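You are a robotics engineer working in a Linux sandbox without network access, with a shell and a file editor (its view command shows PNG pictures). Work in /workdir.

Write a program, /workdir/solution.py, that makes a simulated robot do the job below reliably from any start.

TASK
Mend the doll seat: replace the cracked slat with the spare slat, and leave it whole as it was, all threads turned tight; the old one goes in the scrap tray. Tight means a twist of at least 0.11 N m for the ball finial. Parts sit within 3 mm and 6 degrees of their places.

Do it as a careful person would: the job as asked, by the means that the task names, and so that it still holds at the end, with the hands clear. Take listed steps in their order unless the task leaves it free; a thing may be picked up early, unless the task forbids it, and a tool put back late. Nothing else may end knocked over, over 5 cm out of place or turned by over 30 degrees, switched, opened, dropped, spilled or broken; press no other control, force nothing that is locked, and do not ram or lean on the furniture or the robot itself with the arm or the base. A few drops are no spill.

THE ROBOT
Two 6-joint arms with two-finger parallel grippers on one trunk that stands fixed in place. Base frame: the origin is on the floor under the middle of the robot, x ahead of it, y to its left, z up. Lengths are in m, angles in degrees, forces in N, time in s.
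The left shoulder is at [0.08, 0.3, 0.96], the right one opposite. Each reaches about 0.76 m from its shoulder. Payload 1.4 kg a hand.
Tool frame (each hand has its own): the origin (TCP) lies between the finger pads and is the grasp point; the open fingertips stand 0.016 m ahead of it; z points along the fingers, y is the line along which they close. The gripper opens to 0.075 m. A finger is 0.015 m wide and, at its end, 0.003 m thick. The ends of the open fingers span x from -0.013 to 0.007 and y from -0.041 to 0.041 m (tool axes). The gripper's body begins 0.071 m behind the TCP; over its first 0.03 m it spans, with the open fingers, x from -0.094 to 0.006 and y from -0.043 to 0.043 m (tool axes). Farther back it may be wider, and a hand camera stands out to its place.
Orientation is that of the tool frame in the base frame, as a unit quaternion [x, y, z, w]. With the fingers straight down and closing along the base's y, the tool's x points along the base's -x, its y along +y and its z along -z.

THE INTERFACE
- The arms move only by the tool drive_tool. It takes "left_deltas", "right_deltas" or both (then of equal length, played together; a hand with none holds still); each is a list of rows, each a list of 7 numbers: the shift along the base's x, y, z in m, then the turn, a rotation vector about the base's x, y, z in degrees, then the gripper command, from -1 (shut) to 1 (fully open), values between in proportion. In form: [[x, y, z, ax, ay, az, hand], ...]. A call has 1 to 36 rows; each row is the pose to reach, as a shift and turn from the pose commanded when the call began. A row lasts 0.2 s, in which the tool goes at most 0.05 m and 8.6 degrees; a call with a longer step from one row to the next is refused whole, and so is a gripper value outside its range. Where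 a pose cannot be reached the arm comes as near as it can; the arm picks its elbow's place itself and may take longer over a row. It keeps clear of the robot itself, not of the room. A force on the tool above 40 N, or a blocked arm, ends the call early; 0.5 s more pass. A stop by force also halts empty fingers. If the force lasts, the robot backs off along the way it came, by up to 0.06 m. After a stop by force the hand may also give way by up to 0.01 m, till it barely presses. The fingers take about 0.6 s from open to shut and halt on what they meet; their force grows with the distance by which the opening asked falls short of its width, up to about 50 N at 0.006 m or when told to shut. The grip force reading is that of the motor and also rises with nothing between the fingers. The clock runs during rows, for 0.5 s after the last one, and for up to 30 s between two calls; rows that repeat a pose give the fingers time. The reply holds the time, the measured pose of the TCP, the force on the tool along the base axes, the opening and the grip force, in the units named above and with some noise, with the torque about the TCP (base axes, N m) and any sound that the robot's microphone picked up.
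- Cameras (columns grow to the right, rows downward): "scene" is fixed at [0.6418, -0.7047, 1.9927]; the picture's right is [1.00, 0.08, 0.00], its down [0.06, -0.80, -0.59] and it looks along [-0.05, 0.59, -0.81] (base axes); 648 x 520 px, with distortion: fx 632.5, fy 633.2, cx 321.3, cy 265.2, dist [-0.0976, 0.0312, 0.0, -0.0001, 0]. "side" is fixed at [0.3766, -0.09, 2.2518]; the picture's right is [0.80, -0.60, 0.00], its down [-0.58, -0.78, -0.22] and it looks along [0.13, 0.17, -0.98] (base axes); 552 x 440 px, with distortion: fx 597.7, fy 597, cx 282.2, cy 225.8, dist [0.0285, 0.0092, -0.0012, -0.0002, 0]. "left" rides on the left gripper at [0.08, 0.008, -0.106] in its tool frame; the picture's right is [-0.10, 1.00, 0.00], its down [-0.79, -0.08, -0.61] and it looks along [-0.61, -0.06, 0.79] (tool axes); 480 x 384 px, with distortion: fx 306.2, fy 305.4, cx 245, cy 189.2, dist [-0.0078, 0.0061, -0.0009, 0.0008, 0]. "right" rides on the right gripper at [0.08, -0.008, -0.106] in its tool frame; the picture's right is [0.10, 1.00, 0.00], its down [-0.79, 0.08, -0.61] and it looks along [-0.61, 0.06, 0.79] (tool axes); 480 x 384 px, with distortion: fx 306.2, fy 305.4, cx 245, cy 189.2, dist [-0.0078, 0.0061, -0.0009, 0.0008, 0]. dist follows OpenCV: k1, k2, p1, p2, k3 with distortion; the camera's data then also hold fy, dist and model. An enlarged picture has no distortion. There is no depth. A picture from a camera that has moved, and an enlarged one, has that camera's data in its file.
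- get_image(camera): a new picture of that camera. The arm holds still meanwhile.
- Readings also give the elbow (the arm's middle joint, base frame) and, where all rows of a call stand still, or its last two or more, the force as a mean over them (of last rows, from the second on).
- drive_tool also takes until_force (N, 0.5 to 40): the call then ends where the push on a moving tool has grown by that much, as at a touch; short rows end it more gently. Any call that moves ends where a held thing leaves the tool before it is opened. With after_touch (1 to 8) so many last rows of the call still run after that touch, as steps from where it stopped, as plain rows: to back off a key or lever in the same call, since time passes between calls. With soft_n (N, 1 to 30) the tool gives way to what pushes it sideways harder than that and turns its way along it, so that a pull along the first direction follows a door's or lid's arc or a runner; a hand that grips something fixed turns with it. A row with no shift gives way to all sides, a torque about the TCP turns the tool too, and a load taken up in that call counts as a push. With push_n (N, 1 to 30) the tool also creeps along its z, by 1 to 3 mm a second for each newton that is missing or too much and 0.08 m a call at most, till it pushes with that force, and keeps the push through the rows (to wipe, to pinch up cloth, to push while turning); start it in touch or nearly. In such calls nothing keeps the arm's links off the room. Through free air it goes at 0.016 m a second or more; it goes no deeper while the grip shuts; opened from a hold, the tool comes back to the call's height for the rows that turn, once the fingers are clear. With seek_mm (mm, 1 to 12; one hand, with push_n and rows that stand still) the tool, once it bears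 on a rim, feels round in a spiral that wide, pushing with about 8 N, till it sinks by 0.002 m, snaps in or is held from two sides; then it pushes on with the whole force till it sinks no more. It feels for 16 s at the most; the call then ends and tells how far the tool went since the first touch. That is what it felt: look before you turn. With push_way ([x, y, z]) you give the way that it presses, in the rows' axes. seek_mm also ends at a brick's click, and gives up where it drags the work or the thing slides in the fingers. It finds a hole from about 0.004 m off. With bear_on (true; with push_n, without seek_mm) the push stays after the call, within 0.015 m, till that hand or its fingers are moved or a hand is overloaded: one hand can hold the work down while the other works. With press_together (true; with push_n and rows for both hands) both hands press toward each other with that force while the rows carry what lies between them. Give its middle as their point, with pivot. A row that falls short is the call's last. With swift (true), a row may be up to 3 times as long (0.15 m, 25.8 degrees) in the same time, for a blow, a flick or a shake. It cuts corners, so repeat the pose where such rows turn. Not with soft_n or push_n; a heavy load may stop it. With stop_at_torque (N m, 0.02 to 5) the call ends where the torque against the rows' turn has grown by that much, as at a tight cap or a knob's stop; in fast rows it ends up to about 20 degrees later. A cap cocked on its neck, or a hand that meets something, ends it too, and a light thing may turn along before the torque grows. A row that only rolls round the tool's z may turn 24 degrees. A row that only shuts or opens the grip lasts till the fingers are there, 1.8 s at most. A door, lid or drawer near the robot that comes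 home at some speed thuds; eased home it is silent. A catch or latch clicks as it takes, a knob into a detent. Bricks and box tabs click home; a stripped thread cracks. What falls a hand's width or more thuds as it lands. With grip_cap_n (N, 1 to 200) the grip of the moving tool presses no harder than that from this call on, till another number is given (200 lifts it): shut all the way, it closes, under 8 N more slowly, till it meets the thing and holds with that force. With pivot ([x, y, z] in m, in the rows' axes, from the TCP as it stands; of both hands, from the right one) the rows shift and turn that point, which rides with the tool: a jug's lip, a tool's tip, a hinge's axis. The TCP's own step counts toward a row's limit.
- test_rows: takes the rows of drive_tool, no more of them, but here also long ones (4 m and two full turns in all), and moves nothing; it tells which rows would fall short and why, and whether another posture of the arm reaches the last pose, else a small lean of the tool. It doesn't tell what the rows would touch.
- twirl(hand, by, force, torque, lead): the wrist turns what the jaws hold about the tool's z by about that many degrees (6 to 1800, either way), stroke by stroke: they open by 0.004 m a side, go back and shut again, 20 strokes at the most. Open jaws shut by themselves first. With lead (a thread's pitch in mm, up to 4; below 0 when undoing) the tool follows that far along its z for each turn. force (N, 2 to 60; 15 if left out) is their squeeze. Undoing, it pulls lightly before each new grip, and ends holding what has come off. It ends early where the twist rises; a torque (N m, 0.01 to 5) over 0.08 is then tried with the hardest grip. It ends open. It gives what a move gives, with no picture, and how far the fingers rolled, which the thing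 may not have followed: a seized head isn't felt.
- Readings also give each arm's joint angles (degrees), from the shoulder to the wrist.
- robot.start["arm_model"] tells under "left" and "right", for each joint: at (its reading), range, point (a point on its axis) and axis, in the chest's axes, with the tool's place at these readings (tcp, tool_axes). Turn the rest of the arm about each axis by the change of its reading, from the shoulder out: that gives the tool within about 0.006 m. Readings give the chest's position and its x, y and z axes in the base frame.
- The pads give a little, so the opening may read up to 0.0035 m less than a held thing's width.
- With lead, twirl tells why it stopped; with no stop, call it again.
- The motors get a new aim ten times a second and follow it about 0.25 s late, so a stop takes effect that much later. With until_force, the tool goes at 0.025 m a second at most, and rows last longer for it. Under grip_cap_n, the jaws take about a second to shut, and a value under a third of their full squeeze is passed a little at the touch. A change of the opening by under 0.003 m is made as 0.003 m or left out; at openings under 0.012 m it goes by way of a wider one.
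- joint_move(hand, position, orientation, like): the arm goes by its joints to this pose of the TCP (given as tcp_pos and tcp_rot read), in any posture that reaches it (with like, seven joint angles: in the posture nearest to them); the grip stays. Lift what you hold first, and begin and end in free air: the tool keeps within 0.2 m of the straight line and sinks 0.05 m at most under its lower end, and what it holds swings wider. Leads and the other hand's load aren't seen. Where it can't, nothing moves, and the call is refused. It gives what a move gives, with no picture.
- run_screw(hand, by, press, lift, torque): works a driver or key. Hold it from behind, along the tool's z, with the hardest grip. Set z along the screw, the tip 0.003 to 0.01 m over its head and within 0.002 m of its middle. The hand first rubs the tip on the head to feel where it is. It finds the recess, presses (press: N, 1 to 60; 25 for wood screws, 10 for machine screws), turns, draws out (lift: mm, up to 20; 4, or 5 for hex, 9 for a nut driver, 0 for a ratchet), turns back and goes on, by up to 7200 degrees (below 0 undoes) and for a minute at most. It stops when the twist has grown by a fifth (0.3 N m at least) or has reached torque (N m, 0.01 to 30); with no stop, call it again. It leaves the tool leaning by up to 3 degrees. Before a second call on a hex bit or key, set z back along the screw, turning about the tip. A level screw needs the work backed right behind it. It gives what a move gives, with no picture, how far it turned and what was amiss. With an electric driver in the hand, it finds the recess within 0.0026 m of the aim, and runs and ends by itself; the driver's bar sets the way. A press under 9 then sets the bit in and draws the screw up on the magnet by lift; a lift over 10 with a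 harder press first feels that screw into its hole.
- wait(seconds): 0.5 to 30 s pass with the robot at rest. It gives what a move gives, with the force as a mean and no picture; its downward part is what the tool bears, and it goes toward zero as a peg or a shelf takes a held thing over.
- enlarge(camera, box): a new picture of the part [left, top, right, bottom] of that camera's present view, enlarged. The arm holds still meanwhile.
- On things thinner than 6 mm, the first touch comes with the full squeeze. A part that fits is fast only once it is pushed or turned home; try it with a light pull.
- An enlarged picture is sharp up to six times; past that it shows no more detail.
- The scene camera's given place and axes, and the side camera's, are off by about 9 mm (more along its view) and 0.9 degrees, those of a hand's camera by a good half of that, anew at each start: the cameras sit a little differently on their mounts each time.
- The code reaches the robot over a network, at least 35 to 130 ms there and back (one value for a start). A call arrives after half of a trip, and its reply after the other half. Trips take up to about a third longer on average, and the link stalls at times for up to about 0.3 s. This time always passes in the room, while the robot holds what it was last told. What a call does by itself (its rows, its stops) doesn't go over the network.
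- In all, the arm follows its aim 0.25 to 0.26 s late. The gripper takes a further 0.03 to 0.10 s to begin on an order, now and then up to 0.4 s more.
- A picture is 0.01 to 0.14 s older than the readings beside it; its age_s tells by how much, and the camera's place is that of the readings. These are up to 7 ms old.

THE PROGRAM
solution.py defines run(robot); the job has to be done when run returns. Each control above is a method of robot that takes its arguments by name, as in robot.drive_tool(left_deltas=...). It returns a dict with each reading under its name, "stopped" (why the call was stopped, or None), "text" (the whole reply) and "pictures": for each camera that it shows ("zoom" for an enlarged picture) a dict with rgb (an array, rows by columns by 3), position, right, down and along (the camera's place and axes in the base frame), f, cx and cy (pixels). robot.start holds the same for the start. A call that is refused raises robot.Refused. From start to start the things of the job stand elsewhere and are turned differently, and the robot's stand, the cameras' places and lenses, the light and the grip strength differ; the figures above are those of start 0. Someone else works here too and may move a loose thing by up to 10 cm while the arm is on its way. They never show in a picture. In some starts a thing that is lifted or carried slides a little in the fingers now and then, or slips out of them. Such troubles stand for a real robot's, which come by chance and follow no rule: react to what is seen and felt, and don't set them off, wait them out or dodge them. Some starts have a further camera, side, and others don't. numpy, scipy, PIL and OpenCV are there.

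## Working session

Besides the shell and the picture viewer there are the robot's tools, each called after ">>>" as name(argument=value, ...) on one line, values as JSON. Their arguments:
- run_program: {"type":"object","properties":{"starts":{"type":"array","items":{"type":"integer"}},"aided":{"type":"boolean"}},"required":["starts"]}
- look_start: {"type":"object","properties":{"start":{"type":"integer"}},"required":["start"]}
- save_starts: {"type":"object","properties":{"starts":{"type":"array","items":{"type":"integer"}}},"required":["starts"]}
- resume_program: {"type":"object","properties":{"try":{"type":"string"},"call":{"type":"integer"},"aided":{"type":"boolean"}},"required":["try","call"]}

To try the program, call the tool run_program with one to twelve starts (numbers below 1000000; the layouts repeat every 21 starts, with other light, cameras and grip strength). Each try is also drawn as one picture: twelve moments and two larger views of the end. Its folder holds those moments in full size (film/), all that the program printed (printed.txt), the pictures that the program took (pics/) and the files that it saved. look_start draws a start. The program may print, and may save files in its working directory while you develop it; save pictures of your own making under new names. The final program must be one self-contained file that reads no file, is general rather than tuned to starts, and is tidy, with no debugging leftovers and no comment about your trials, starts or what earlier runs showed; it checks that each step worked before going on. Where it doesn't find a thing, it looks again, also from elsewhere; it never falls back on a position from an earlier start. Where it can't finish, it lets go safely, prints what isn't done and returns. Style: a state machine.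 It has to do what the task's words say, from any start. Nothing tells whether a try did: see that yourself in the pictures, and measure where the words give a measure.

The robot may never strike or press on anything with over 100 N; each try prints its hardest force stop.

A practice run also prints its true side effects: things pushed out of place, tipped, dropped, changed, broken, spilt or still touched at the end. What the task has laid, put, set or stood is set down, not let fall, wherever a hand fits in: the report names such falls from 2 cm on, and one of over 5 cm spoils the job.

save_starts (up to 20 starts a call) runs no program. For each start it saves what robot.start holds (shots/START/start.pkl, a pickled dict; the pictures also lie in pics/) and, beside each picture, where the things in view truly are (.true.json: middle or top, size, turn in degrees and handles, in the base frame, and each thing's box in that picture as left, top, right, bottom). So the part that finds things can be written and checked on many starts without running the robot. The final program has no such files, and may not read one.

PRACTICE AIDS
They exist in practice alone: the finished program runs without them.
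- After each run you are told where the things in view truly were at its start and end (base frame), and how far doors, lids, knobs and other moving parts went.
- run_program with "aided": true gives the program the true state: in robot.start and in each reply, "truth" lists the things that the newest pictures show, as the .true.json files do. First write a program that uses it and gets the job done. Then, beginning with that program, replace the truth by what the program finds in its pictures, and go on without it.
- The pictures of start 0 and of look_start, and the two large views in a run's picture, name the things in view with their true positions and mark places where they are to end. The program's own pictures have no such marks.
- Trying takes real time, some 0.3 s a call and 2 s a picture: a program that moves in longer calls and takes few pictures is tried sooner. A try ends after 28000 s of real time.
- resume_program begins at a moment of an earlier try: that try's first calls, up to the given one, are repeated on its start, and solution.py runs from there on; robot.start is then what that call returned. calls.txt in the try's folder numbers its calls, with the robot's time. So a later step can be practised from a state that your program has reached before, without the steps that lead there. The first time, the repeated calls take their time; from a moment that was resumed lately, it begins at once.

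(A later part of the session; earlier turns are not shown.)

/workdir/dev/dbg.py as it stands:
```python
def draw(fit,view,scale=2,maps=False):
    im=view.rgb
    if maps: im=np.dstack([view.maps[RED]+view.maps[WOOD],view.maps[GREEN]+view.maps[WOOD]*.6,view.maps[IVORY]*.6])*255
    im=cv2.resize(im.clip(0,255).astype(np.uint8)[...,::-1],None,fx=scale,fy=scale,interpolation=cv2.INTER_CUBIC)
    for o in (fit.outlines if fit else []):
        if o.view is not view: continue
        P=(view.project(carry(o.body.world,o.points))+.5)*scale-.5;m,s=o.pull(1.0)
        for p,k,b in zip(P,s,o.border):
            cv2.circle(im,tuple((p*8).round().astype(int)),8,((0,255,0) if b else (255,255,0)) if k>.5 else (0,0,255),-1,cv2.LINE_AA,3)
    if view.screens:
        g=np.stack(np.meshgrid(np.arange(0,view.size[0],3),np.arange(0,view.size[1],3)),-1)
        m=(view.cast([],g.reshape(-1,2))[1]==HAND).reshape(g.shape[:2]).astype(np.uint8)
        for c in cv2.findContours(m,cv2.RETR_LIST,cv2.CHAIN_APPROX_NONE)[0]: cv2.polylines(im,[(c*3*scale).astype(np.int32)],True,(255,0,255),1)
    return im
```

```bash
cd /workdir/dev; ls; wc -l p*.py dims.py xdev.py dbg.py; cat mk.sh; cat dims.py p1_geom.py
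```

```text
base.py
col.npy
dbg.py
dimfit.py
dims.py
ds.py
e1.py
e10.py
e11.py
e12.py
e2.py
e20.py
e21.py
e22.py
e23.py
e24.py
e25.py
e26.py
e27.py
e28.py
e29.py
e3.py
e30.py
e4.py
e5.py
e6.py
e7.py
e8.py
e9.py
ed.py
fake.py
fm.py
kin.py
mk.sh
mont.py
mounts.pkl
old5
old_p3.py
old_p4.py
old_p6.py
ortho.py
p1_geom.py
p2_shapes.py
p3_vision.py
p4_arm.py
p5_scene.py
p6_work.py
p7_job.py
plot.py
reach.py
ref.pkl
t1.py
t10.py
t11.py
t12.py
t13.py
t14.py
t15.py
t16.py
t17.py
t18.py
t19.py
t2.py
t20.py
t21.py
t22.py
t23.py
t24.py
t25.py
t26.py
t27.py
t28.py
t3.py
t30.py
t31.py
t4.py
t5.py
t6.py
t7.py
t8.py
t9.py
tips.py
vt.py
x1.py
x2.py
xarm.py
xdev.py
xlib.py
    94 p1_geom.py
    75 p2_shapes.py
   350 p3_vision.py
   386 p4_arm.py
   414 p5_scene.py
   620 p6_work.py
   300 p7_job.py
    15 plot.py
    56 dims.py
    89 xdev.py
    14 dbg.py
  2413 total
#!/bin/bash
# ./mk.sh files... ; CP=run:start:call embeds a checkpoint
cd /workdir/dev; cat p1_geom.py p2_shapes.py dims.py p3_vision.py p4_arm.py p5_scene.py p6_work.py p7_job.py dbg.py xdev.py "$@" > ../solution.py
if [ -n "$CP" ]; then IFS=: read r s n <<<"$CP"; echo "CP_N=$n;CP='$(base64 -w0 ../runs/${r}_start$s/cp_$n.pkl)'" >> ../solution.py; else echo "CP=None" >> ../solution.py; fi
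python3 -m py_compile ../solution.py

def seat_frame():
    """The seat without its loose parts. Origin: on the table between the posts; y points to the back."""
    solids = [block((-82, 82), (-131, 13), (52, 64), WOOD, 1.0)]
    for side in (-1, 1):
        solids += [block((side * 66, side * 80), (-10.9, 10.9), (62, 166), GREEN),
                   block((side * 58.1, side * 80), (-10.9, 10.9), (0, 54), GREEN),
                   turned([(3, 165), (3, 189)], STEEL, x=side * 72, sides=12)]
        solids += [block((side * 58.1, side * 66), (lip * 4.6, lip * 10.9), (62, 166), GREEN) for lip in (-1, 1)]
    return solids


def top_rail():
    bar = [(i * x, k * y, z) for i, k, z in product((-1, 1), (-1, 1), (0, 14)) for x, y in ((84, 9), (82, 11))]
    return [Solid(bar, GREEN), plate([(41.5 * x, 33 - 19 * x * x) for x in np.linspace(-1, 1, 13)], 4, GREEN)]


def back_slat():
    tabs = [block((side * 57.7, side * 65.5), (-4, 4), (0, 34), GREEN) for side in (-1, 1)]
    cuts = np.linspace(-1, 1, 7)
    return tabs + [plate([(57.7 * x, z) for x in ends for z in (8.7, 29.5 - 5.1 * x * x)], 4, GREEN)
                   for ends in zip(cuts, cuts[1:])]


def ball_finial():
    ball = [(11.95 * np.sin(a), 19.1 - 11.95 * np.cos(a)) for a in np.linspace(0.3, np.pi - 0.1, 12)]
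    return [turned(profile, IVORY) for profile in (ball, [(7.9, 0), (7.9, 4.4), (6, 5.9)], [(6, 4.4), (6, 10)])]


def slat_stand():
    ridges = [block((-72, 72), (slot + side * 4.6, slot + side * 12.5), (8, 21), WOOD)
              for slot in (-90, -30, 30, 90) for side in (-1, 1)]
    return [block((-110, 110), (-140, 140), (0, 9), WOOD)] + ridges


def scrap_tray():
    solids = [block((-100, 100), (-75, 75), (0, 4), RED)]
    for side in (-1, 1):
        solids += [block((side * 97, side * 100), (-75, 75), (0, 35), RED),
                   block((-100, 100), (side * 72, side * 75), (0, 35), RED)]
    return solids


def finger(side):
    """One finger in tool axes, with its pad at y = 0."""
    sections = [(16.5, -6, 3.5), (-8, -25, 8), (-36, -49, 15.5), (-48, -68, 19), (-55, -95, 21), (-72, -95, 25)]
    rings = [[(x, side * y, z) for x in (back, 7) for y in (-0.3, thickness)] for z, back, thickness in sections]
    return [Solid(lower + upper, HAND) for lower, upper in zip(rings, rings[1:])]


FRAME, STAND, TRAY = seat_frame(), slat_stand(), scrap_tray()
FINGERS = {side: finger(side) for side in (-1, 1)}
PALM = [block((-94, 9), (-45, 45), (-110, -64), HAND)]
WRIST = [block((9, 70), (-20, 20), (-130, -112), HAND), block((70, 106), (-27, 27), (-136, -97), HAND),
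         turned([(32, -110), (32, -135)], HAND, x=-44, sides=8), turned([(62, -135), (62, -215)], HAND, x=-44, sides=8)]
TRUNK = [block((-100, 140), (-450, 450), (840, 920), HAND)]
from collections import Counter, namedtuple
from dataclasses import dataclass
from functools import partial
from itertools import islice, product

import cv2
import numpy as np
from scipy.ndimage import median_filter
from scipy.optimize import least_squares
from scipy.spatial import ConvexHull
from scipy.spatial.transform import Rotation

MM = 1e-3
DEG = np.pi / 180
TABLE = 0.72


# ---------------------------------------------------------------- poses (4 x 4 matrices)

def rotation(vector):
    angle = np.linalg.norm(vector)
    if angle < 1e-12:
        return np.eye(3)
    x, y, z = np.asarray(vector) / angle
    k = np.array([[0, -z, y], [z, 0, -x], [-y, x, 0]])
    return np.eye(3) + np.sin(angle) * k + (1 - np.cos(angle)) * k @ k


def rotation_vector(matrix):
    return Rotation.from_matrix(matrix).as_rotvec()


def pose(position=(0, 0, 0), matrix=None):
    result = np.eye(4)
    result[:3, 3] = position
    if matrix is not None:
        result[:3, :3] = matrix
    return result


def shift(x=0.0, y=0.0, z=0.0):
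    return pose((x, y, z))


def turn(x=0.0, y=0.0, z=0.0):
    """A pure turn by this rotation vector, in degrees."""
    return pose(matrix=rotation(np.array([x, y, z]) * DEG))


def raised(frame, height):
    return shift(z=height) @ frame


def inverse(frame):
    return pose(-frame[:3, 3] @ frame[:3, :3], frame[:3, :3].T)


def carry(frame, points):
    return np.asarray(points, float) @ frame[:3, :3].T + frame[:3, 3]


def gap(frame, goal):
    """Shift and turn (outer axes) that lead from frame to goal."""
    return np.r_[goal[:3, 3] - frame[:3, 3], rotation_vector(goal[:3, :3] @ frame[:3, :3].T)]


def moved(frame, step):
    return pose(frame[:3, 3] + step[:3], rotation(step[3:]) @ frame[:3, :3])


def heading(frame):
    return np.arctan2(frame[1, 0], frame[0, 0]) / DEG


def tilt(frame):
    return np.arccos(np.clip(frame[2, 2], -1, 1)) / DEG


def wrap(degrees, period=360):
    return (degrees + period / 2) % period - period / 2


def on_table(x, y, yaw=0.0):
    return shift(x, y, TABLE) @ turn(z=yaw)


def fingers_down(yaw=0.0, pitch=0.0):
    """Tool axes: fingers down, camera looking along yaw, fingers swung that way by pitch."""
    return turn(z=yaw) @ turn(y=180 - pitch)


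def spread(x, y, z, about_x, about_y, about_z):
    """Standard deviations of a pose, from mm and degrees."""
    return np.array([x * MM, y * MM, z * MM, about_x * DEG, about_y * DEG, about_z * DEG])
```

```bash
cd /workdir/dev; cat p4_arm.py
```

```text
# ---------------------------------------------------------------- the arms

JOINTS = [0, 1, 3, 4, 5, 6]
STIFFNESS = np.array([80.0, 80.0, 80.0, 10.0, 10.0, 10.0])
PLAY = np.array([0.2, 0.03, 0.08, 0.0, 0.13, 0.06]) * DEG
USUAL_LAG = np.array([[0.4, 1.25, 0.85, 1.15, 1.05, 1.0], [-0.35, -1.65, -1.3, -1.2, -1.0, -1.05]]) * DEG
FULL_OPENING = 0.075
FINGERTIP = np.array([0.0062, 0.0015, 0.0155])


class Trouble(Exception):
    """A step did not work out."""


class Chain:
    """An arm's kinematics, from the model that the robot gives."""

    def __init__(self, start, side):
        model, chest = start["arm_model"][side], np.array(start["chest position"])
        self.zero = np.radians(model["at"])[JOINTS]
        self.limits = np.radians(model["range"])[JOINTS]
        self.points = np.array(model["point"])[JOINTS] + chest
        axes = np.array(model["axis"])[JOINTS]
        self.axes = axes / np.linalg.norm(axes, axis=1, keepdims=True)
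        self.tip = pose(np.array(model["tcp"]) + chest,
                        Rotation.from_matrix(np.array(model["tool_axes"]).T).as_matrix())

    def forward(self, angles):
        """The tool's pose and its Jacobian."""
        frame, axes, points = np.eye(4), [], []
        for axis, point, angle in zip(self.axes, self.points, angles - self.zero):
            axes.append(frame[:3, :3] @ axis)
            points.append(carry(frame, point))
            spin = rotation(axis * angle)
            frame = frame @ pose(point - spin @ point, spin)
        frame = frame @ self.tip
        return frame, np.vstack([np.cross(axes, frame[:3, 3] - np.array(points)).T, np.transpose(axes)])

    def solve(self, goal, seed=None):
        """Joint angles for a tool pose, or None."""
        if seed is None:
            seed = self.zero.copy()
            out = goal[:3, 3] - self.points[0]
            swing = np.arctan2(out[1], out[0])
            seed[0] = swing * self.axes[0, 2]
            seed[5] = wrap(heading(goal) + 180 - swing / DEG) * DEG * np.sign(self.axes[5, 2])
        angles = seed.copy()
        for _ in range(30):
            frame, jacobian = self.forward(angles)
            miss = gap(frame, goal)
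            if np.linalg.norm(miss) < 1e-6:
                return angles
            step = np.linalg.solve(jacobian.T @ jacobian + 1e-6 * np.eye(6), jacobian.T @ miss)
            angles = angles + step * min(1, 0.4 / np.abs(step).max())
        return None

    def room(self, angles):
        """Degrees left to the nearest joint limit."""
        if angles is None:
            return -90.0
        return np.minimum(angles - self.limits[:, 0], self.limits[:, 1] - angles).min() / DEG


class Link:
    """The robot and its latest readings."""

    def __init__(self, robot):
        self.robot, self.readings = robot, robot.start

    def call(self, name, **arguments):
        try:
            reply = getattr(self.robot, name)(**arguments)
        except self.robot.Refused as refusal:
            raise Trouble(f"{name} was refused: {refusal}") from refusal
        if "left_tcp_pos" in reply:
            self.readings = reply
        return reply

    def picture(self, camera, box=None):
        if box is None:
            return self.robot.get_image(camera=camera)["pictures"][camera]
        return self.robot.enlarge(camera=camera, box=[int(round(v)) for v in box])["pictures"]["zoom"]


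class Arm:
    """Moves one hand by its true pose: allows for the joints' friction and for what its camera saw of their error."""

    def __init__(self, link, side):
        self.link, self.side = link, side
        self.chain = Chain(link.robot.start, side)
        self.error, self.offset, self.slack = np.zeros(6), np.zeros(3), np.zeros(6)
        tie = np.block([[np.eye(6), np.zeros((6, 3))], [-self.chain.forward(self.chain.zero)[1][:3], np.eye(3)]])
        self.likely_errors = tie * np.r_[np.array([1, 1, 1.5, 3, 2.5, 2.5]) * DEG, np.full(3, 6 * MM)]
        self.doubt = self.likely_errors @ self.likely_errors.T
        self.seen_at = self.motors()
        self.lag = USUAL_LAG.copy()
        self.aim = self.motors()
        self.grip = 1.0
        picture = link.robot.start["pictures"][side]
        self.mount = inverse(self.chain.forward(self.aim)[0]) @ camera_pose(picture)
        self.neutral, self.calibrated = None, False
        self.body = Body(self.tool)
        self.kick = np.full((2, 6), 1.3)

    def reading(self, name):
        return self.link.readings[f"{self.side}_{name}"]

    @property
    def opening(self):
        return self.reading("opening")

    def motors(self):
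        """The motors' angles, refined by the finer reading of the tool's pose."""
        angles = np.radians(self.reading("joint angles"))[JOINTS]
        frame, jacobian = self.chain.forward(angles)
        read = pose(self.reading("tcp_pos"), Rotation.from_quat(self.reading("tcp_rot")).as_matrix())
        trust = np.repeat([1 / 1e-4, 1 / 6e-4], 3)
        system = np.vstack([jacobian * trust[:, None], np.eye(6) / 5e-4])
        return angles + np.linalg.lstsq(system, np.r_[gap(frame, read) * trust, np.zeros(6)], rcond=None)[0]

    def joints(self):
        return self.motors() + self.slack

    def forward(self, angles):
        """The tool's true pose and its Jacobian."""
        frame, jacobian = self.chain.forward(angles + self.error)
        return shift(*self.offset) @ frame, jacobian

    @property
    def tool(self):
        return self.forward(self.joints())[0]

    def jacobian(self, point):
        """How each joint shifts and turns a thing at this point that goes with the hand."""
        frame, jacobian = self.forward(self.joints())
        jacobian[:3] += np.cross(jacobian[3:].T, point - frame[:3, 3]).T
        return jacobian

    def believe(self, tool, angles):
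        """Take this as the tool's true pose at these angles, and share the surprise out among the arm's errors."""
        travel = min(1.0, np.abs(angles - self.seen_at).max() / (30 * DEG)) + 0.02
        self.doubt += travel * np.diag(np.r_[np.full(6, 0.25 * DEG), np.full(3, 2.5 * MM)] ** 2)
        self.seen_at = angles
        for _ in range(3):
            frame, jacobian = self.forward(angles)
            effect = np.c_[jacobian, np.eye(6, 3)]
            gain = self.doubt @ effect.T @ np.linalg.inv(effect @ self.doubt @ effect.T + 1e-9 * np.eye(6))
            change = gain @ gap(frame, tool)
            self.error, self.offset = self.error + change[:6], self.offset + change[6:]
        self.doubt -= gain @ effect @ self.doubt

    def uncertainty(self):
        """How far off the tool may be before a look."""
        return spread(4, 4, 4, 1, 1, 1) + np.repeat([0, np.sqrt(np.trace(self.doubt[3:6, 3:6]) / 3)], 3)

    def angles_for(self, tool, seed=None):
        angles = self.chain.solve(shift(*-self.offset) @ tool, None if seed is None else seed + self.error)
        return None if angles is None else angles - self.error

    def room(self, tool):
        return self.chain.room(self.angles_for(tool))

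    def at_ease(self, tool):
        """Whether the arm reaches this pose well inside its limits and with its elbow bent."""
        angles = self.angles_for(tool)
        return self.chain.room(angles) > 5 and angles[2] > 50 * DEG

    def send(self, aims, **options):
        """Play a list of motor aims, split into rows and calls that the robot accepts."""
        aims = [np.clip(aim, self.chain.limits[:, 0] + 0.2 * DEG, self.chain.limits[:, 1] - 0.2 * DEG) for aim in aims]
        rows, last = [], self.aim
        for aim in aims:
            step = gap(self.chain.forward(last)[0], self.chain.forward(aim)[0])
            count = int(max(np.linalg.norm(step[:3]) / 0.04, np.linalg.norm(step[3:]) / (7.8 * DEG))) + 1
            rows += [last + (aim - last) * (i + 1) / count for i in range(count)]
            last = aim
        while rows:
            batch, rows = rows[:36], rows[36:]
            begin = self.chain.forward(self.aim)[0]
            steps = [gap(begin, self.chain.forward(aim)[0]) for aim in batch]
            deltas = [[*map(float, step[:3]), *map(float, step[3:] / DEG), float(self.grip)] for step in steps]
            reply = self.link.call("drive_tool", **{f"{self.side}_deltas": deltas}, **options)
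            self.aim = batch[-1]
            stopped = reply["stopped"] or next((reply[key] for key in reply if "out of reach" in key), None)
            if stopped:
                self.anchor()
                return stopped
        return None

    def anchor(self):
        """Make the commanded pose a known one again."""
        self.aim = self.motors()
        frame = self.chain.forward(self.aim)[0]
        try:
            self.link.call("joint_move", hand=self.side, position=frame[:3, 3].tolist(),
                           orientation=Rotation.from_matrix(frame[:3, :3]).as_quat().tolist(),
                           like=list(self.reading("joint angles")))
        except Trouble as trouble:
            print(trouble)

    def follow(self, path, rest=1, **options):
        """Take the motors through these angles, each aimed ahead by its friction."""
        last, ahead = self.joints(), self.aim - self.joints()
        way, run, aims = np.zeros(6), np.zeros(6), []
        mark = last.copy()
        for index, angles in enumerate(path):
            coming = path[min(index + 2, len(path) - 1)] - mark
            now = np.where(np.abs(coming) > 0.12 * DEG, np.sign(coming), way)
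            run = np.where(now == way, run, 0) + np.abs(angles - last)
            way = now
            mark = np.where(way * (angles - mark) > 0, angles, mark)
            ahead = np.where(way > 0, self.lag[0] + PLAY, np.where(way < 0, self.lag[1] - PLAY, ahead))
            if not aims and np.abs(last + ahead - self.aim).max() > 0.5 * DEG:
                aims.append(0.2 * self.aim + 0.8 * (last + ahead))
            aims.append(np.where(way == 0, self.aim, angles + ahead))
            last = angles
        stopped = self.send(aims + aims[-1:] * rest, **options)
        self.slack = np.where(way == 0, self.slack, -way * PLAY)
        if not stopped:
            seen = self.aim - self.motors()
            for row, sign in enumerate((1, -1)):
                usable = (way == sign) & (run > 0.6 * DEG) & (np.abs(seen / USUAL_LAG[row] - 1) < 0.7)
                self.lag[row, usable] += 0.35 * (seen - self.lag[row])[usable]
        return stopped

    def bear(self, path, press, ease):
        """Go on from the first of these angles through the others while pressing down; ease takes the press off again."""
        middle, half = self.lag.mean(0), (self.lag[0] - self.lag[1]) / 2
        aims = []
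        for angles, motion in zip(path, np.gradient(path, axis=0)):
            load = -press * self.chain.forward(angles)[1][2] / STIFFNESS
            way = np.clip(motion / (0.05 * DEG) + np.clip(load / half, -1, 1), -1, 1)
            aims.append(angles + middle + way * half + load)
        stopped = self.send(aims + aims[-1:] + [path[-1] + middle] * ease)
        if stopped:
            raise Trouble(f"the {self.side} arm was stopped: {stopped}")

    def plan(self, goals, speed, angles=None, turn_speed=38.0):
        """Motor angles, one set for each row, along straight lines through these tool poses."""
        angles, path = self.joints() if angles is None else angles, []
        frame = self.forward(angles)[0]
        for goal in goals:
            step = gap(frame, goal)
            seconds = max(np.linalg.norm(step[:3]) / speed, np.linalg.norm(step[3:]) / DEG / turn_speed)
            count = max(1, int(np.ceil(seconds / 0.2)))
            parts = list(np.arange(1, count + 1) / count)
            if count > 2 and goal is goals[-1]:
                parts.insert(-1, 1 - 0.3 / count)
            for part in parts:
                angles = self.angles_for(moved(frame, step * part), angles)
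                if self.chain.room(angles) < -1.0:
                    raise Trouble(f"the {self.side} arm cannot reach {moved(frame, step * part)[:3, 3].round(3)}")
                path.append(angles)
            frame = goal
        return path

    def go(self, path, **options):
        stopped = self.follow(path, **options)
        if stopped:
            raise Trouble(f"the {self.side} arm was stopped: {stopped}")

    def move(self, *goals, speed=0.1, **options):
        self.go(self.plan(goals, speed), **options)

    def nudge(self, change):
        """Step the motors by a fraction of their friction's width, with pulses of one row."""
        goal, middle, half = self.motors() + change, self.lag.mean(0), (self.lag[0] - self.lag[1]) / 2
        for _ in range(6):
            before = self.motors()
            left = np.where(change != 0, goal - before, 0)
            active = np.abs(left) > 0.035 * DEG
            if not active.any():
                break
            which = (left[active] < 0).astype(int), np.nonzero(active)[0]
            pulse = np.zeros(6)
            pulse[active] = (np.sign(left) * half)[active] * (self.kick[which] + 1.6 * np.sqrt(np.abs(left[active]) / DEG))
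            self.send([np.where(active, before, goal) + middle + pulse, goal + middle])
            share = (self.motors() - before)[active] / left[active]
            self.kick[which] = np.clip(self.kick[which] + 0.2 * np.clip(0.8 - share, -1.5, 1), 0.5, 2.4)

    def sink(self, depth, push=np.zeros(6)):
        """Lower the tool by the shoulder alone, so that no other joint breaks loose but those that push it aside."""
        angles, half = self.motors(), (self.lag[0] - self.lag[1]) / 2
        change = -depth / self.chain.forward(angles)[1][2, 1]
        parts = np.array([0, 0] * bool(push.any()) + [0, 0.35, 0.7, 1, 1])
        aims = np.tile(angles + self.lag.mean(0) + push + half * np.clip(push / (0.2 * DEG), -1, 1), (len(parts), 1))
        aims[:, 1] = angles[1] + self.lag[int(change < 0), 1] + change * parts
        self.send(aims)

    def touch_down(self, steps=6):
        """Lower the hand till it, or what it holds, rests on something."""
        for _ in range(steps):
            height = self.tool[2, 3]
            self.sink(7 * MM)
            note("sink", round((height - self.tool[2, 3]) * 1e3, 1))  # dev
            if height - self.tool[2, 3] < 3.5 * MM:
                return self.relax()
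        raise Trouble(f"the {self.side} hand finds nothing to rest on")

    def relax(self):
        """Stop pressing on whatever the hand bears against."""
        self.send([self.motors() + self.lag.mean(0)] * 2)

    def permits(self, tools):
        """Whether the robot would let the hand go through these poses, with room for the joints' lag."""
        begin = self.chain.forward(self.aim)[0]
        solved = [self.angles_for(tool) for tool in tools]
        if min(map(self.chain.room, solved)) < 2:
            return False
        steps = [gap(begin, shift(-0.005, 0, -0.008) @ self.chain.forward(angles)[0]) for angles in solved]
        deltas = [[*map(float, step[:3]), *map(float, step[3:] / DEG), float(self.grip)] for step in steps]
        return "fall short" not in self.link.call("test_rows", **{f"{self.side}_deltas": deltas})["text"]

    def set_opening(self, width, **options):
        self.grip = float(np.clip(2 * width / FULL_OPENING - 1, -1, 1))
        self.send([self.aim] * 2, **options)

    def close(self, force):
        self.grip = -1.0
        self.send([self.aim] * 3, grip_cap_n=float(force))
        return self.opening

    def shoot(self, box=None):
        return Shot(self, self.joints(), self.opening, self.link.picture(self.side, box))

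    def calibrate(self, shots):
        """Find where the camera sits on the hand from the two open fingertips, if both show clearly."""
        views = [shot.view(Body(np.eye(4))) for shot in shots]
        brightest = np.max([view.rgb for view in views], axis=(0, 3))
        half, rays = np.mean([shot.opening for shot in shots]) / 2 + FINGERTIP[1], []
        for side in (-1, 1):
            tip = find_tip(brightest, views[0].project([FINGERTIP[0], side * half, FINGERTIP[2]]))
            if tip is None:
                return
            rays.append(views[0].rays(tip)[0])
        reach = np.linalg.lstsq(np.c_[-rays[0], rays[1]], [0, 2 * half, 0], rcond=None)[0]
        place = FINGERTIP * [1, 0, 1] - (reach[0] * rays[0] + reach[1] * rays[1]) / 2
        if np.linalg.norm(place - self.mount[:3, 3]) < 0.02:
            self.mount[:3, 3], self.neutral = place, np.median([view.neutral for view in views], axis=0)
            self.calibrated = True


class Shot(namedtuple("Shot", "arm angles opening picture")):
    """A picture from a hand's camera and how the arm stood."""

    def tool(self):
        return Body(self.arm.forward(self.angles)[0], sigma=self.arm.uncertainty())

    def view(self, tool):
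        """The picture, hung on a body that stands for the tool."""
        screens = hand_pieces(tool, self.opening) + [Body(np.eye(4), TRUNK)]
        return View(self.picture, Body(self.arm.mount, parent=tool), self.arm.neutral, screens)


def hand_pieces(tool, opening):
    fingers = [Body(shift(y=side * opening / 2), FINGERS[side], tool) for side in (-1, 1)]
    return fingers + [Body(np.eye(4), PALM, tool)]


def hand_bodies(frame, opening):
    """A whole hand with its tool at this pose; the first body stands for the tool."""
    tool = Body(frame, WRIST)
    return [tool, *hand_pieces(tool, opening)]


def camera_pose(picture):
    axes = np.c_[picture["right"], picture["down"], picture["along"]]
    return pose(picture["position"], Rotation.from_matrix(axes).as_matrix())


def find_tip(brightness, near, reach=36):
    """The top of the dark finger that enters a window of the picture from below."""
    u, v = np.round(near).astype(int) - reach
    window = cv2.resize(brightness[v:v + 2 * reach, u:u + 2 * reach], None, fx=4, fy=4, interpolation=cv2.INTER_CUBIC)
    dark, bright = np.percentile(window[-20:], 8), np.median(window[:60])
    labels = cv2.connectedComponents((window < (dark + bright) / 2).astype(np.uint8))[1]
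    counts = np.bincount(labels[-1])[1:]
    if bright < 1.5 * dark or not counts.any():
        return None
    rows, columns = np.nonzero(labels == counts.argmax() + 1)
    top = rows.min()
    if top < 8:
        return None
    return np.array([(columns[rows < top + 5].mean() + 0.5) / 4 - 0.5 + u, top / 4 - 0.5 + v])
```

```bash
cd /workdir/dev; cat p5_scene.py
```

```text
# ---------------------------------------------------------------- the things on the table

PITCH, THREAD = 1.0 * MM, 6.1 * MM
BALL, BALL_RADIUS = np.array([0, 0, 0.0191]), 0.0119
STAND_TOP, RIDGE_TOP, PLATE_TOP, POST_TOP, STUD_TOP = 0.009, 0.021, 0.064, 0.166, 0.189
SEAT_TOP = TABLE + 0.211
SEAT_MIDDLE = np.array([0, -0.059, 0])
UPSIDE_DOWN = shift(z=0.034) @ turn(x=180)

SEATED, PARKED, HELD, SCRAPPED = "seated", "parked", "held", "scrapped"
STANDING, LYING = spread(2, 2, 0.2, 0.5, 0.2, 2), spread(2, 2, 2, 2, 2, 2)
GRIPPED, SLIDING = spread(1, 0.5, 1, 1, 1.5, 1), spread(2, 0.5, 2, 1, 3, 1)


def top_grips(*choices):
    """Grips on a bar's faces from either end, each given by mm back from the middle, mm up from the foot, and pitch."""
    return [turn(z=sense) @ shift(-back * MM, 0, up * MM) @ fingers_down(0, pitch)
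            for back, up, pitch in choices for sense in (0, 180)]


def under_grips(*choices):
    """The like from below, for the hand that takes a bar over from the other."""
    return [turn(x=180) @ grip for grip in top_grips(*[(-ahead, -up, pitch) for ahead, up, pitch in choices])]


def edge_grips(middle, thickness):
    """Grips across the edges of a bar that lies on its face; those with its foot to their right come first."""
    tips = shift(0, thickness / 2 - 4.5 * MM, middle) @ turn(x=90)
    return [turn(z=sense) @ tips @ fingers_down(yaw, pitch) @ shift(z=-0.0165)
            for yaw in (0, 180) for pitch in (0, 15, 30) for sense in (0, 180)]


def ball_grip(yaw, pitch, depth=0.009):
    """A grip on a finial with the fingertips this far past the middle of its ball."""
    return shift(*BALL) @ fingers_down(yaw, pitch) @ shift(0.001, 0, depth - 0.016)


@dataclass(eq=False)
class Kind:
    """What the parts of one sort have in common."""

    shape: list
    width: float            # between the pads, held by its faces
    girth: float            # the same, held by its edges
    lying: np.ndarray       # its pose on a surface when it has fallen over
    entry: float            # the height on the seat at which it engages
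    depth: float            # how far under that height it has surely gone in
    reach: float            # from its middle to where it engages
    squeeze: float
    offsets: list           # in mm, away from the camera and to its left: where to try in turn
    lead: np.ndarray        # how it is cocked on its way in
    grips: list = ()
    under: list = ()
    edges: list = ()


SLATS = Kind(back_slat(), width=0.008, girth=0.0208, lying=shift(z=0.004) @ turn(x=90) @ shift(z=-0.017),
             entry=POST_TOP, depth=0.0035, reach=0.062, squeeze=30,
             offsets=[(0, 0), (0, 0), (0, 0.5), (0, -0.5), (0, 0), (0, 0.9), (0, -0.9)],
             lead=shift(-1 * MM, 0, 3 * MM) @ turn(y=2.6),
             grips=top_grips((22, 29, 15), (16, 31, 20), (22, 32.5, 15), (16, 33, 20), (12, 33, 30), (20, 32, 0)),
             under=under_grips((35, 10, 20), (45, 10, 0), (-35, 10, 20)), edges=edge_grips(0.019, 0.008))
RAILS = Kind(top_rail(), width=0.022, girth=0.033, lying=shift(z=0.011) @ turn(x=90) @ shift(z=-0.0165),
             entry=STUD_TOP, depth=0.0035, reach=0.072, squeeze=30,
             offsets=[(0, 0), (-1, 0), (1, 0), (0, 0), (0, 0.8), (0, -0.8), (-2, 0), (2, 0)], lead=np.eye(4),
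             grips=top_grips((12, 20, 10), (15, 20, 20), (15, 20, 30)),
             under=under_grips((40, 0, 10), (50, 0, 0), (-40, 0, 20)), edges=edge_grips(0.0165, 0.022))
FINIALS = Kind(ball_finial(), width=0.0238, girth=0.0238, lying=shift(z=BALL_RADIUS) @ turn(y=77) @ shift(*-BALL),
               entry=STUD_TOP, depth=0.0015, reach=0.0, squeeze=20,
               offsets=[(0, 0), (-0.6, 0), (0.6, 0), (0, 0.5), (0, -0.5), (-1.2, 0), (1.2, 0), (-1.8, 0), (1.8, 0)],
               lead=np.eye(4))
END_GRIPS = top_grips((0, 32, 0), (-20, 32, 0), (-40, 32, 0), (-40, 33, -12), (-45, 33, -24), (-45, 33, -36))
SEAT_GRIPS = top_grips((2, 20, 10), (2, 20, 20), (2, 20, 0))


def upright(frame):
    return tilt(frame) < 30


def by_edges(grip):
    return abs(grip[2, 1]) > 0.7


class Missing(Trouble):
    """A thing is not where it was."""

    def __init__(self, thing):
        super().__init__(f"the {thing.name} is not to be seen")
        self.thing = thing


class Thing(Body):
    """Something that stands on the table."""

    def __init__(self, name, shape, local, sigma=None):
        super().__init__(local, shape, sigma=sigma)
        self.name, self.status, self.known = name, PARKED, False


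class Part(Thing):
    """A piece that comes off the seat."""

    def __init__(self, name, kind, home):
        super().__init__(name, kind.shape, home)
        self.kind, self.home = kind, home
        self.undone, self.tight = 0.0, True
        self.bias = np.zeros(3)     # how far off its true place in the seat the camera saw it in the fingers

    @property
    def homes(self):
        """Its place in the seat, one and the other way round."""
        return self.home, self.home @ turn(z=180)

    @property
    def at_home(self):
        return self.status == SEATED and abs(self.local[2, 3] - self.home[2, 3]) < 3 * MM

    @property
    def grip(self):
        """The tool's pose on the part while it is held."""
        return inverse(self.local)

    def width(self, grip):
        return self.kind.girth if by_edges(grip) else self.kind.width

    def course(self, home):
        """The two ends of its way in or out, given the lower one."""
        return [home, raised(home, STUD_TOP - self.home[2, 3])]

    def hang(self, status, parent, sigma):
        """Leave the part where it is, but let it go with another body from now on."""
        self.status, self.known = status, True
        self.place(self.world if parent is None else inverse(parent.world) @ self.world, parent, sigma)


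class Scene:
    """Where everything is, kept up to date from the hands' cameras."""

    def __init__(self, arms):
        self.arms = arms
        self.seat = Thing("seat", FRAME, on_table(0, 0), spread(3, 3, 0.1, 0.1, 0.1, 2))
        self.stand = Thing("slat stand", STAND, on_table(0, 0), spread(1, 1, 0.1, 0.1, 0.1, 0.5))
        self.tray = Thing("scrap tray", TRAY, on_table(0, 0), spread(3, 3, 0.1, 0.1, 0.1, 1.5))
        self.slats = [Part(f"{name} slat", SLATS, shift(z=PLATE_TOP + 0.034 * level))
                      for level, name in enumerate(("lowest", "middle", "top"))]
        self.rail = Part("top rail", RAILS, shift(z=POST_TOP))
        self.finials = [Part(f"{name} finial", FINIALS, shift(x, 0, 0.180))
                        for name, x in (("right", -0.072), ("left", 0.072))]
        for part in (*self.slats, self.rail, *self.finials):
            self.put_home(part)
        self.spare = Part("spare slat", SLATS, self.slats[0].home)
        self.parts = [*self.slats, self.rail, *self.finials, self.spare]
        self.work_place = None

    @property
    def things(self):
        """Everything whose place is known, but for what has been scrapped."""
        return [thing for thing in (self.seat, self.stand, self.tray, *self.parts)
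                if (self.seat if thing.status == SEATED else thing).known and thing.status != SCRAPPED]

    @property
    def lost(self):
        return [thing for thing in (self.stand, self.seat, self.tray, *self.parts) if not thing.known]

    def group(self, root):
        return [root] + [part for part in self.parts if part.parent is root]

    def held(self, arm):
        return [part for part in self.parts if part.parent is arm.body]

    def on_seat(self, part):
        return inverse(self.seat.world) @ part.world

    def engaged(self, part):
        """Whether the part is in its grooves or on its studs."""
        frame = self.on_seat(part)
        inline = np.linalg.norm(frame[:2, 3] - part.home[:2, 3]) < 8 * MM and upright(frame)
        return inline and -5 * MM < frame[2, 3] - part.home[2, 3] and frame[2, 3] < STUD_TOP + 3 * MM

    def put_home(self, part, height=None):
        """Note that the part is in the seat: in its place, or at this height over it."""
        part.status, part.known = SEATED, True
        local = part.home if height is None else raised(part.home, height - part.home[2, 3])
        rise = 2.0 if part.kind is FINIALS else 0.5
        part.place(local, self.seat, spread(0.3, 0.3, rise, 0.3, 0.3, 0.3))

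    def put_aside(self, part):
        """Note that the part stands or lies where it is."""
        frame = part.world
        x, y = carry(inverse(self.stand.world), frame[:3, 3])[:2]
        level = on_table(*frame[:2, 3], heading(frame)) @ shift(z=STAND_TOP * (abs(x) < 0.11 and abs(y) < 0.14))
        stands = upright(frame) and abs(frame[2, 3] - level[2, 3]) < 0.012
        if stands:
            part.place(level)
        elif part.kind is FINIALS and not upright(frame):
            axis = turn(z=np.arctan2(frame[1, 2], frame[0, 2]) / DEG) @ turn(y=tilt(frame))
            part.place(shift(*carry(frame, BALL)) @ axis @ shift(*-BALL))
        part.hang(PARKED, None, STANDING if stands else LYING)

    def lose(self, thing):
        """Note that the thing has to be looked for."""
        if thing.status == HELD:
            thing.hang(PARKED, None, LYING)
        thing.known = False

    def clearance(self, tool, opening, load=(), ignore=()):
        """The gap that the hand at this pose, with its (part, grip) load, leaves to everything else."""
        pieces = hand_bodies(tool, opening)
        lowest = min(carry(piece.world, solid.points)[:, 2].min() for piece in pieces for solid in piece.shape)
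        skipped = [part for part, _ in load] + list(ignore)
        obstacles = [thing for thing in self.things if thing not in skipped] + [Body(np.eye(4), TRUNK)]
        pieces += [Body(inverse(grip), part.shape, pieces[0]) for part, grip in load]
        return min(lowest - TABLE, clearance(pieces, obstacles))

    # ---- keeping track

    @staticmethod
    def best_fit(trials, bodies, target, enough=2.0):
        """Run trials, each of which sets up and gives a fit, and keep the one that suits the target best."""
        before, best = [(body, body.local) for body in bodies], None
        for trial in trials:
            for body, local in before:
                body.local = local
            fit = trial()
            found, expected = fit.support(*target)
            score = fit.score(target) + 0.3 * fit.score()
            if best is None or score > best[0]:
                best = score, fit, found, expected, [body.local for body in bodies]
            if found >= enough * expected and best[1] is fit:
                break
        for body, local in zip(bodies, best[4]):
            body.local = local
        return best[1:4]

    def look(self, arm, target, details=(), blur=8.0, loose=None):
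        """Fit the hand and the things to a new picture, and to enlargements round (body, point, zoom) details.

        A loose part is one that may have swivelled between the pads."""
        shot, things, hand = arm.shoot(), self.things, arm.body
        for other in self.arms:
            other.body.sigma = None
        hand.place(arm.tool, sigma=arm.uncertainty())
        for thing in things:
            if thing.status == PARKED:
                thing.expected = thing.local
        views, bodies = [shot.view(hand)], things + [hand]
        for other in self.arms:
            views[0].screens += [] if other is arm else hand_bodies(other.tool, other.opening)
        before = [body.local for body in bodies]

        def trial(x, y, width):
            hand.local = hand.expected @ shift(x, y)
            return Fit(views, things, width)

        def swivel(gripped, angle):
            loose.place(shift(z=0.008) @ turn(y=angle) @ shift(z=-0.008) @ gripped, hand, SLIDING)
            return Fit(views, things, 5.0)

        starts = [(0, 0, blur), (0, 0, 4.0), (0, 0, 24.0)]
        starts += [(0.012 * x, 0.012 * y, 10.0) for x, y in ((0, 1), (0, -1), (1, 0), (-1, 0))]
        fit, found, expected = self.best_fit([partial(trial, *start) for start in starts], bodies,
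                                             self.group(target), 0.75)
        if expected >= 12 and found < 0.45 * expected:
            show(fit, self, arm)  # dev
            for body, local in zip(bodies, before):
                body.local = local
            raise Missing(target)
        if loose:
            self.best_fit([partial(swivel, loose.local, angle) for angle in (0, 6, -6, 12, -12, 20, -20)], bodies, [loose])
            loose.expected = loose.local
        if details:
            boxes = [views[0].box(carry(body.world, point), zoom) for body, point, zoom in details]
            fit = Fit(views + [arm.shoot(box).view(hand) for box in boxes], things, 5.0)
        arm.believe(hand.world, shot.angles)
        show(fit, self, arm)  # dev
        return fit

    def apart(self, part, fit):
        """The held part's pose on the seat by these pictures, allowing that the seat may have been lifted along."""
        seat, hand = self.seat, part.parent
        before = [(body, body.local, body.sigma) for body in (*self.group(seat), hand, part)]
        seat.place(seat.local, sigma=spread(6, 6, 6, 4, 4, 3))
        hand.sigma = None
        Fit(fit.views, self.group(seat) + [part], 10.0)
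        result = self.on_seat(part)
        for body, local, sigma in before:
            body.local, body.sigma = local, sigma
        return result

    # ---- searching

    def views(self, shots):
        """These pictures, each hung on a tool of its own that carries what the hand holds."""
        views = [shot.view(shot.tool()) for shot in shots]
        for shot, view in zip(shots, views):
            view.screens += [Body(part.local, part.shape, view.camera.parent) for part in self.held(shot.arm)]
        return views

    def resting(self):
        return [thing for thing in self.things if thing.status != HELD]

    def settle(self, root, views, options, sigma, least, share, jointly=False):
        """Try a thing at these (pose, view) options; gives the best fit, if enough of the thing's edges show in it."""
        group, usual = self.group(root), root.sigma
        shown = group + self.resting()
        bodies = shown + [view.camera.parent for view in views]
        before = [body.local for body in bodies]

        def trial(frame, view):
            root.place(frame, sigma=sigma)
            if not jointly:
                return Fit([view], shown, 16.0)
            Fit([view], shown, 8.0)
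            seen_in = [other for other in views if other is view or other.shows(root.world[:3, 3])]
            return Fit(seen_in, shown, 9.0)

        fit, found, expected = self.best_fit([partial(trial, *option) for option in options], bodies, group)
        note("find", root.name, found, expected, len(fit.views), (root.world[:3, 3] * 1e3).round(), round(tilt(root.world)), round(heading(root.world)))  # dev
        root.known = found >= max(least, share * expected)
        if not root.known:
            for body, local in zip(bodies, before):
                body.local = local
        root.place(root.local, sigma=usual)
        return fit if root.known else None

    def likely(self, root, views, rests, count):
        """The (pose, view) options that suit the colours best, for a thing that rests like one of these frames."""
        options, others, last = [], self.resting(), root.local
        for root.local in rests:
            options += [(*guess, view) for view in views for guess in guesses(view, root, self.group(root), others, 3)]
        root.local = last
        return [option[1:] for option in sorted(options, key=lambda option: -option[0])[:count]]

    def find(self, thing, shots):
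        """Search these pictures for the seat, the stand or the tray; tells whether it is there."""
        views = self.views(shots)
        options = self.likely(thing, views, [on_table(0, 0)], 8)
        fit = self.settle(thing, views, options, spread(25, 25, 0.1, 0.1, 0.1, 12), 50, 0.6)
        if fit:
            shot = shots[views.index(fit.views[0])]
            shot.arm.believe(fit.views[0].camera.parent.world, shot.angles)
        return thing.known

    def find_part(self, part, shots):
        """Search these pictures for a part that is back in the seat, or stands or lies somewhere."""
        views = self.views(shots)
        if self.find_in_seat(part, views):
            return True
        if part.kind is FINIALS:
            options = self.ball_options(views)
        else:
            floors = [on_table(0, 0) @ shift(z=height) for height in (0, STAND_TOP, RIDGE_TOP, PLATE_TOP)]
            options = self.likely(part, views, floors[:2], 4)
            options += self.likely(part, views, [floor @ part.kind.lying for floor in floors[:1] + floors[2:]], 6)
        others = [other for other in self.resting() if other in self.parts]
        options = [(frame, view) for frame, view in options if clearance([Body(frame, part.shape)], others) > -3 * MM]
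        if options and self.settle(part, views, options, spread(8, 8, 8, 8, 8, 8), 20, 0.6, jointly=True):
            self.put_aside(part)
        return part.known

    def find_in_seat(self, part, views):
        if any(other.status == SEATED and other.home is part.home for other in self.parts):
            return False
        home = self.seat.world @ part.home
        rises = [THREAD] if part.kind is FINIALS else [0, part.kind.entry - part.home[2, 3]]
        nearest = min(views, key=lambda view: np.linalg.norm(view.project(home[:3, 3]) - view.middle))
        options = [(raised(home, rise), nearest) for rise in rises]
        if self.settle(part, views, options, spread(1, 1, 4, 1, 2, 1), 20, 0.7, jointly=True):
            self.put_home(part, max(part.home[2, 3], self.on_seat(part)[2, 3]))
            if part.kind is FINIALS:
                part.undone, part.tight = THREAD, False
        return part.known

    def ball_options(self, views):
        """(pose, view) options for a finial that stands or lies where these pictures show something round."""
        balls = [(*guess, view) for view in views for floor in (STAND_TOP / 2, PLATE_TOP)
                 for guess in ball_guesses(view, self.resting(), BALL_RADIUS, TABLE + floor + BALL_RADIUS, 2)]
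        rests = [np.eye(4)] + [turn(z=yaw) @ pose(matrix=FINIALS.lying[:3, :3]) for yaw in range(0, 360, 60)]
        return [(shift(*ball) @ rest @ shift(*-BALL), view)
                for _, ball, view in sorted(balls, key=lambda ball: -ball[0])[:4] for rest in rests]

    def adjust(self, shots, blur):
        """Make the arms' errors and the places of the large things agree with all these pictures."""
        roots, sightings = [thing for thing in (self.seat, self.stand, self.tray) if thing.known], []
        for shot in shots:
            tool, before = shot.tool(), [(thing, thing.local) for thing in self.things]
            fit = Fit([shot.view(tool)], self.things, blur)
            for root in roots:
                found, expected = fit.support(*self.group(root))
                if found >= max(40, 0.65 * expected):
                    sightings.append((shot, root, inverse(root.world) @ tool.world))
            for thing, local in before:
                thing.local = local
        arms, frames = list(dict.fromkeys(shot.arm for shot in shots)), [root.local for root in roots]

        def misfit(values):
            errors, moves = values[:9 * len(arms)].reshape(-1, 9), values[9 * len(arms):].reshape(-1, 3)
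            for arm, error in zip(arms, errors):
                error = arm.likely_errors @ error
                arm.error, arm.offset = error[:6], error[6:]
            for root, frame, (x, y, yaw) in zip(roots, frames, moves):
                root.local = frame @ shift(0.03 * x, 0.03 * y) @ turn(z=6 * yaw)
            return np.concatenate([values] + [gap(shot.arm.forward(shot.angles)[0], root.world @ tool)
                                              / spread(3, 3, 3, 0.6, 0.6, 0.6) for shot, root, tool in sightings])

        unknowns = np.zeros(9 * len(arms) + 3 * len(roots))
        result = least_squares(misfit, unknowns, loss="soft_l1", f_scale=2, max_nfev=12)
        misfit(result.x)
        covariance = np.linalg.inv(result.jac.T @ result.jac)
        for at, arm in zip(range(0, 99, 9), arms):
            arm.doubt = arm.likely_errors @ covariance[at:at + 9, at:at + 9] @ arm.likely_errors.T
        note("adjust", len(sightings), round(result.cost, 1))  # dev
```

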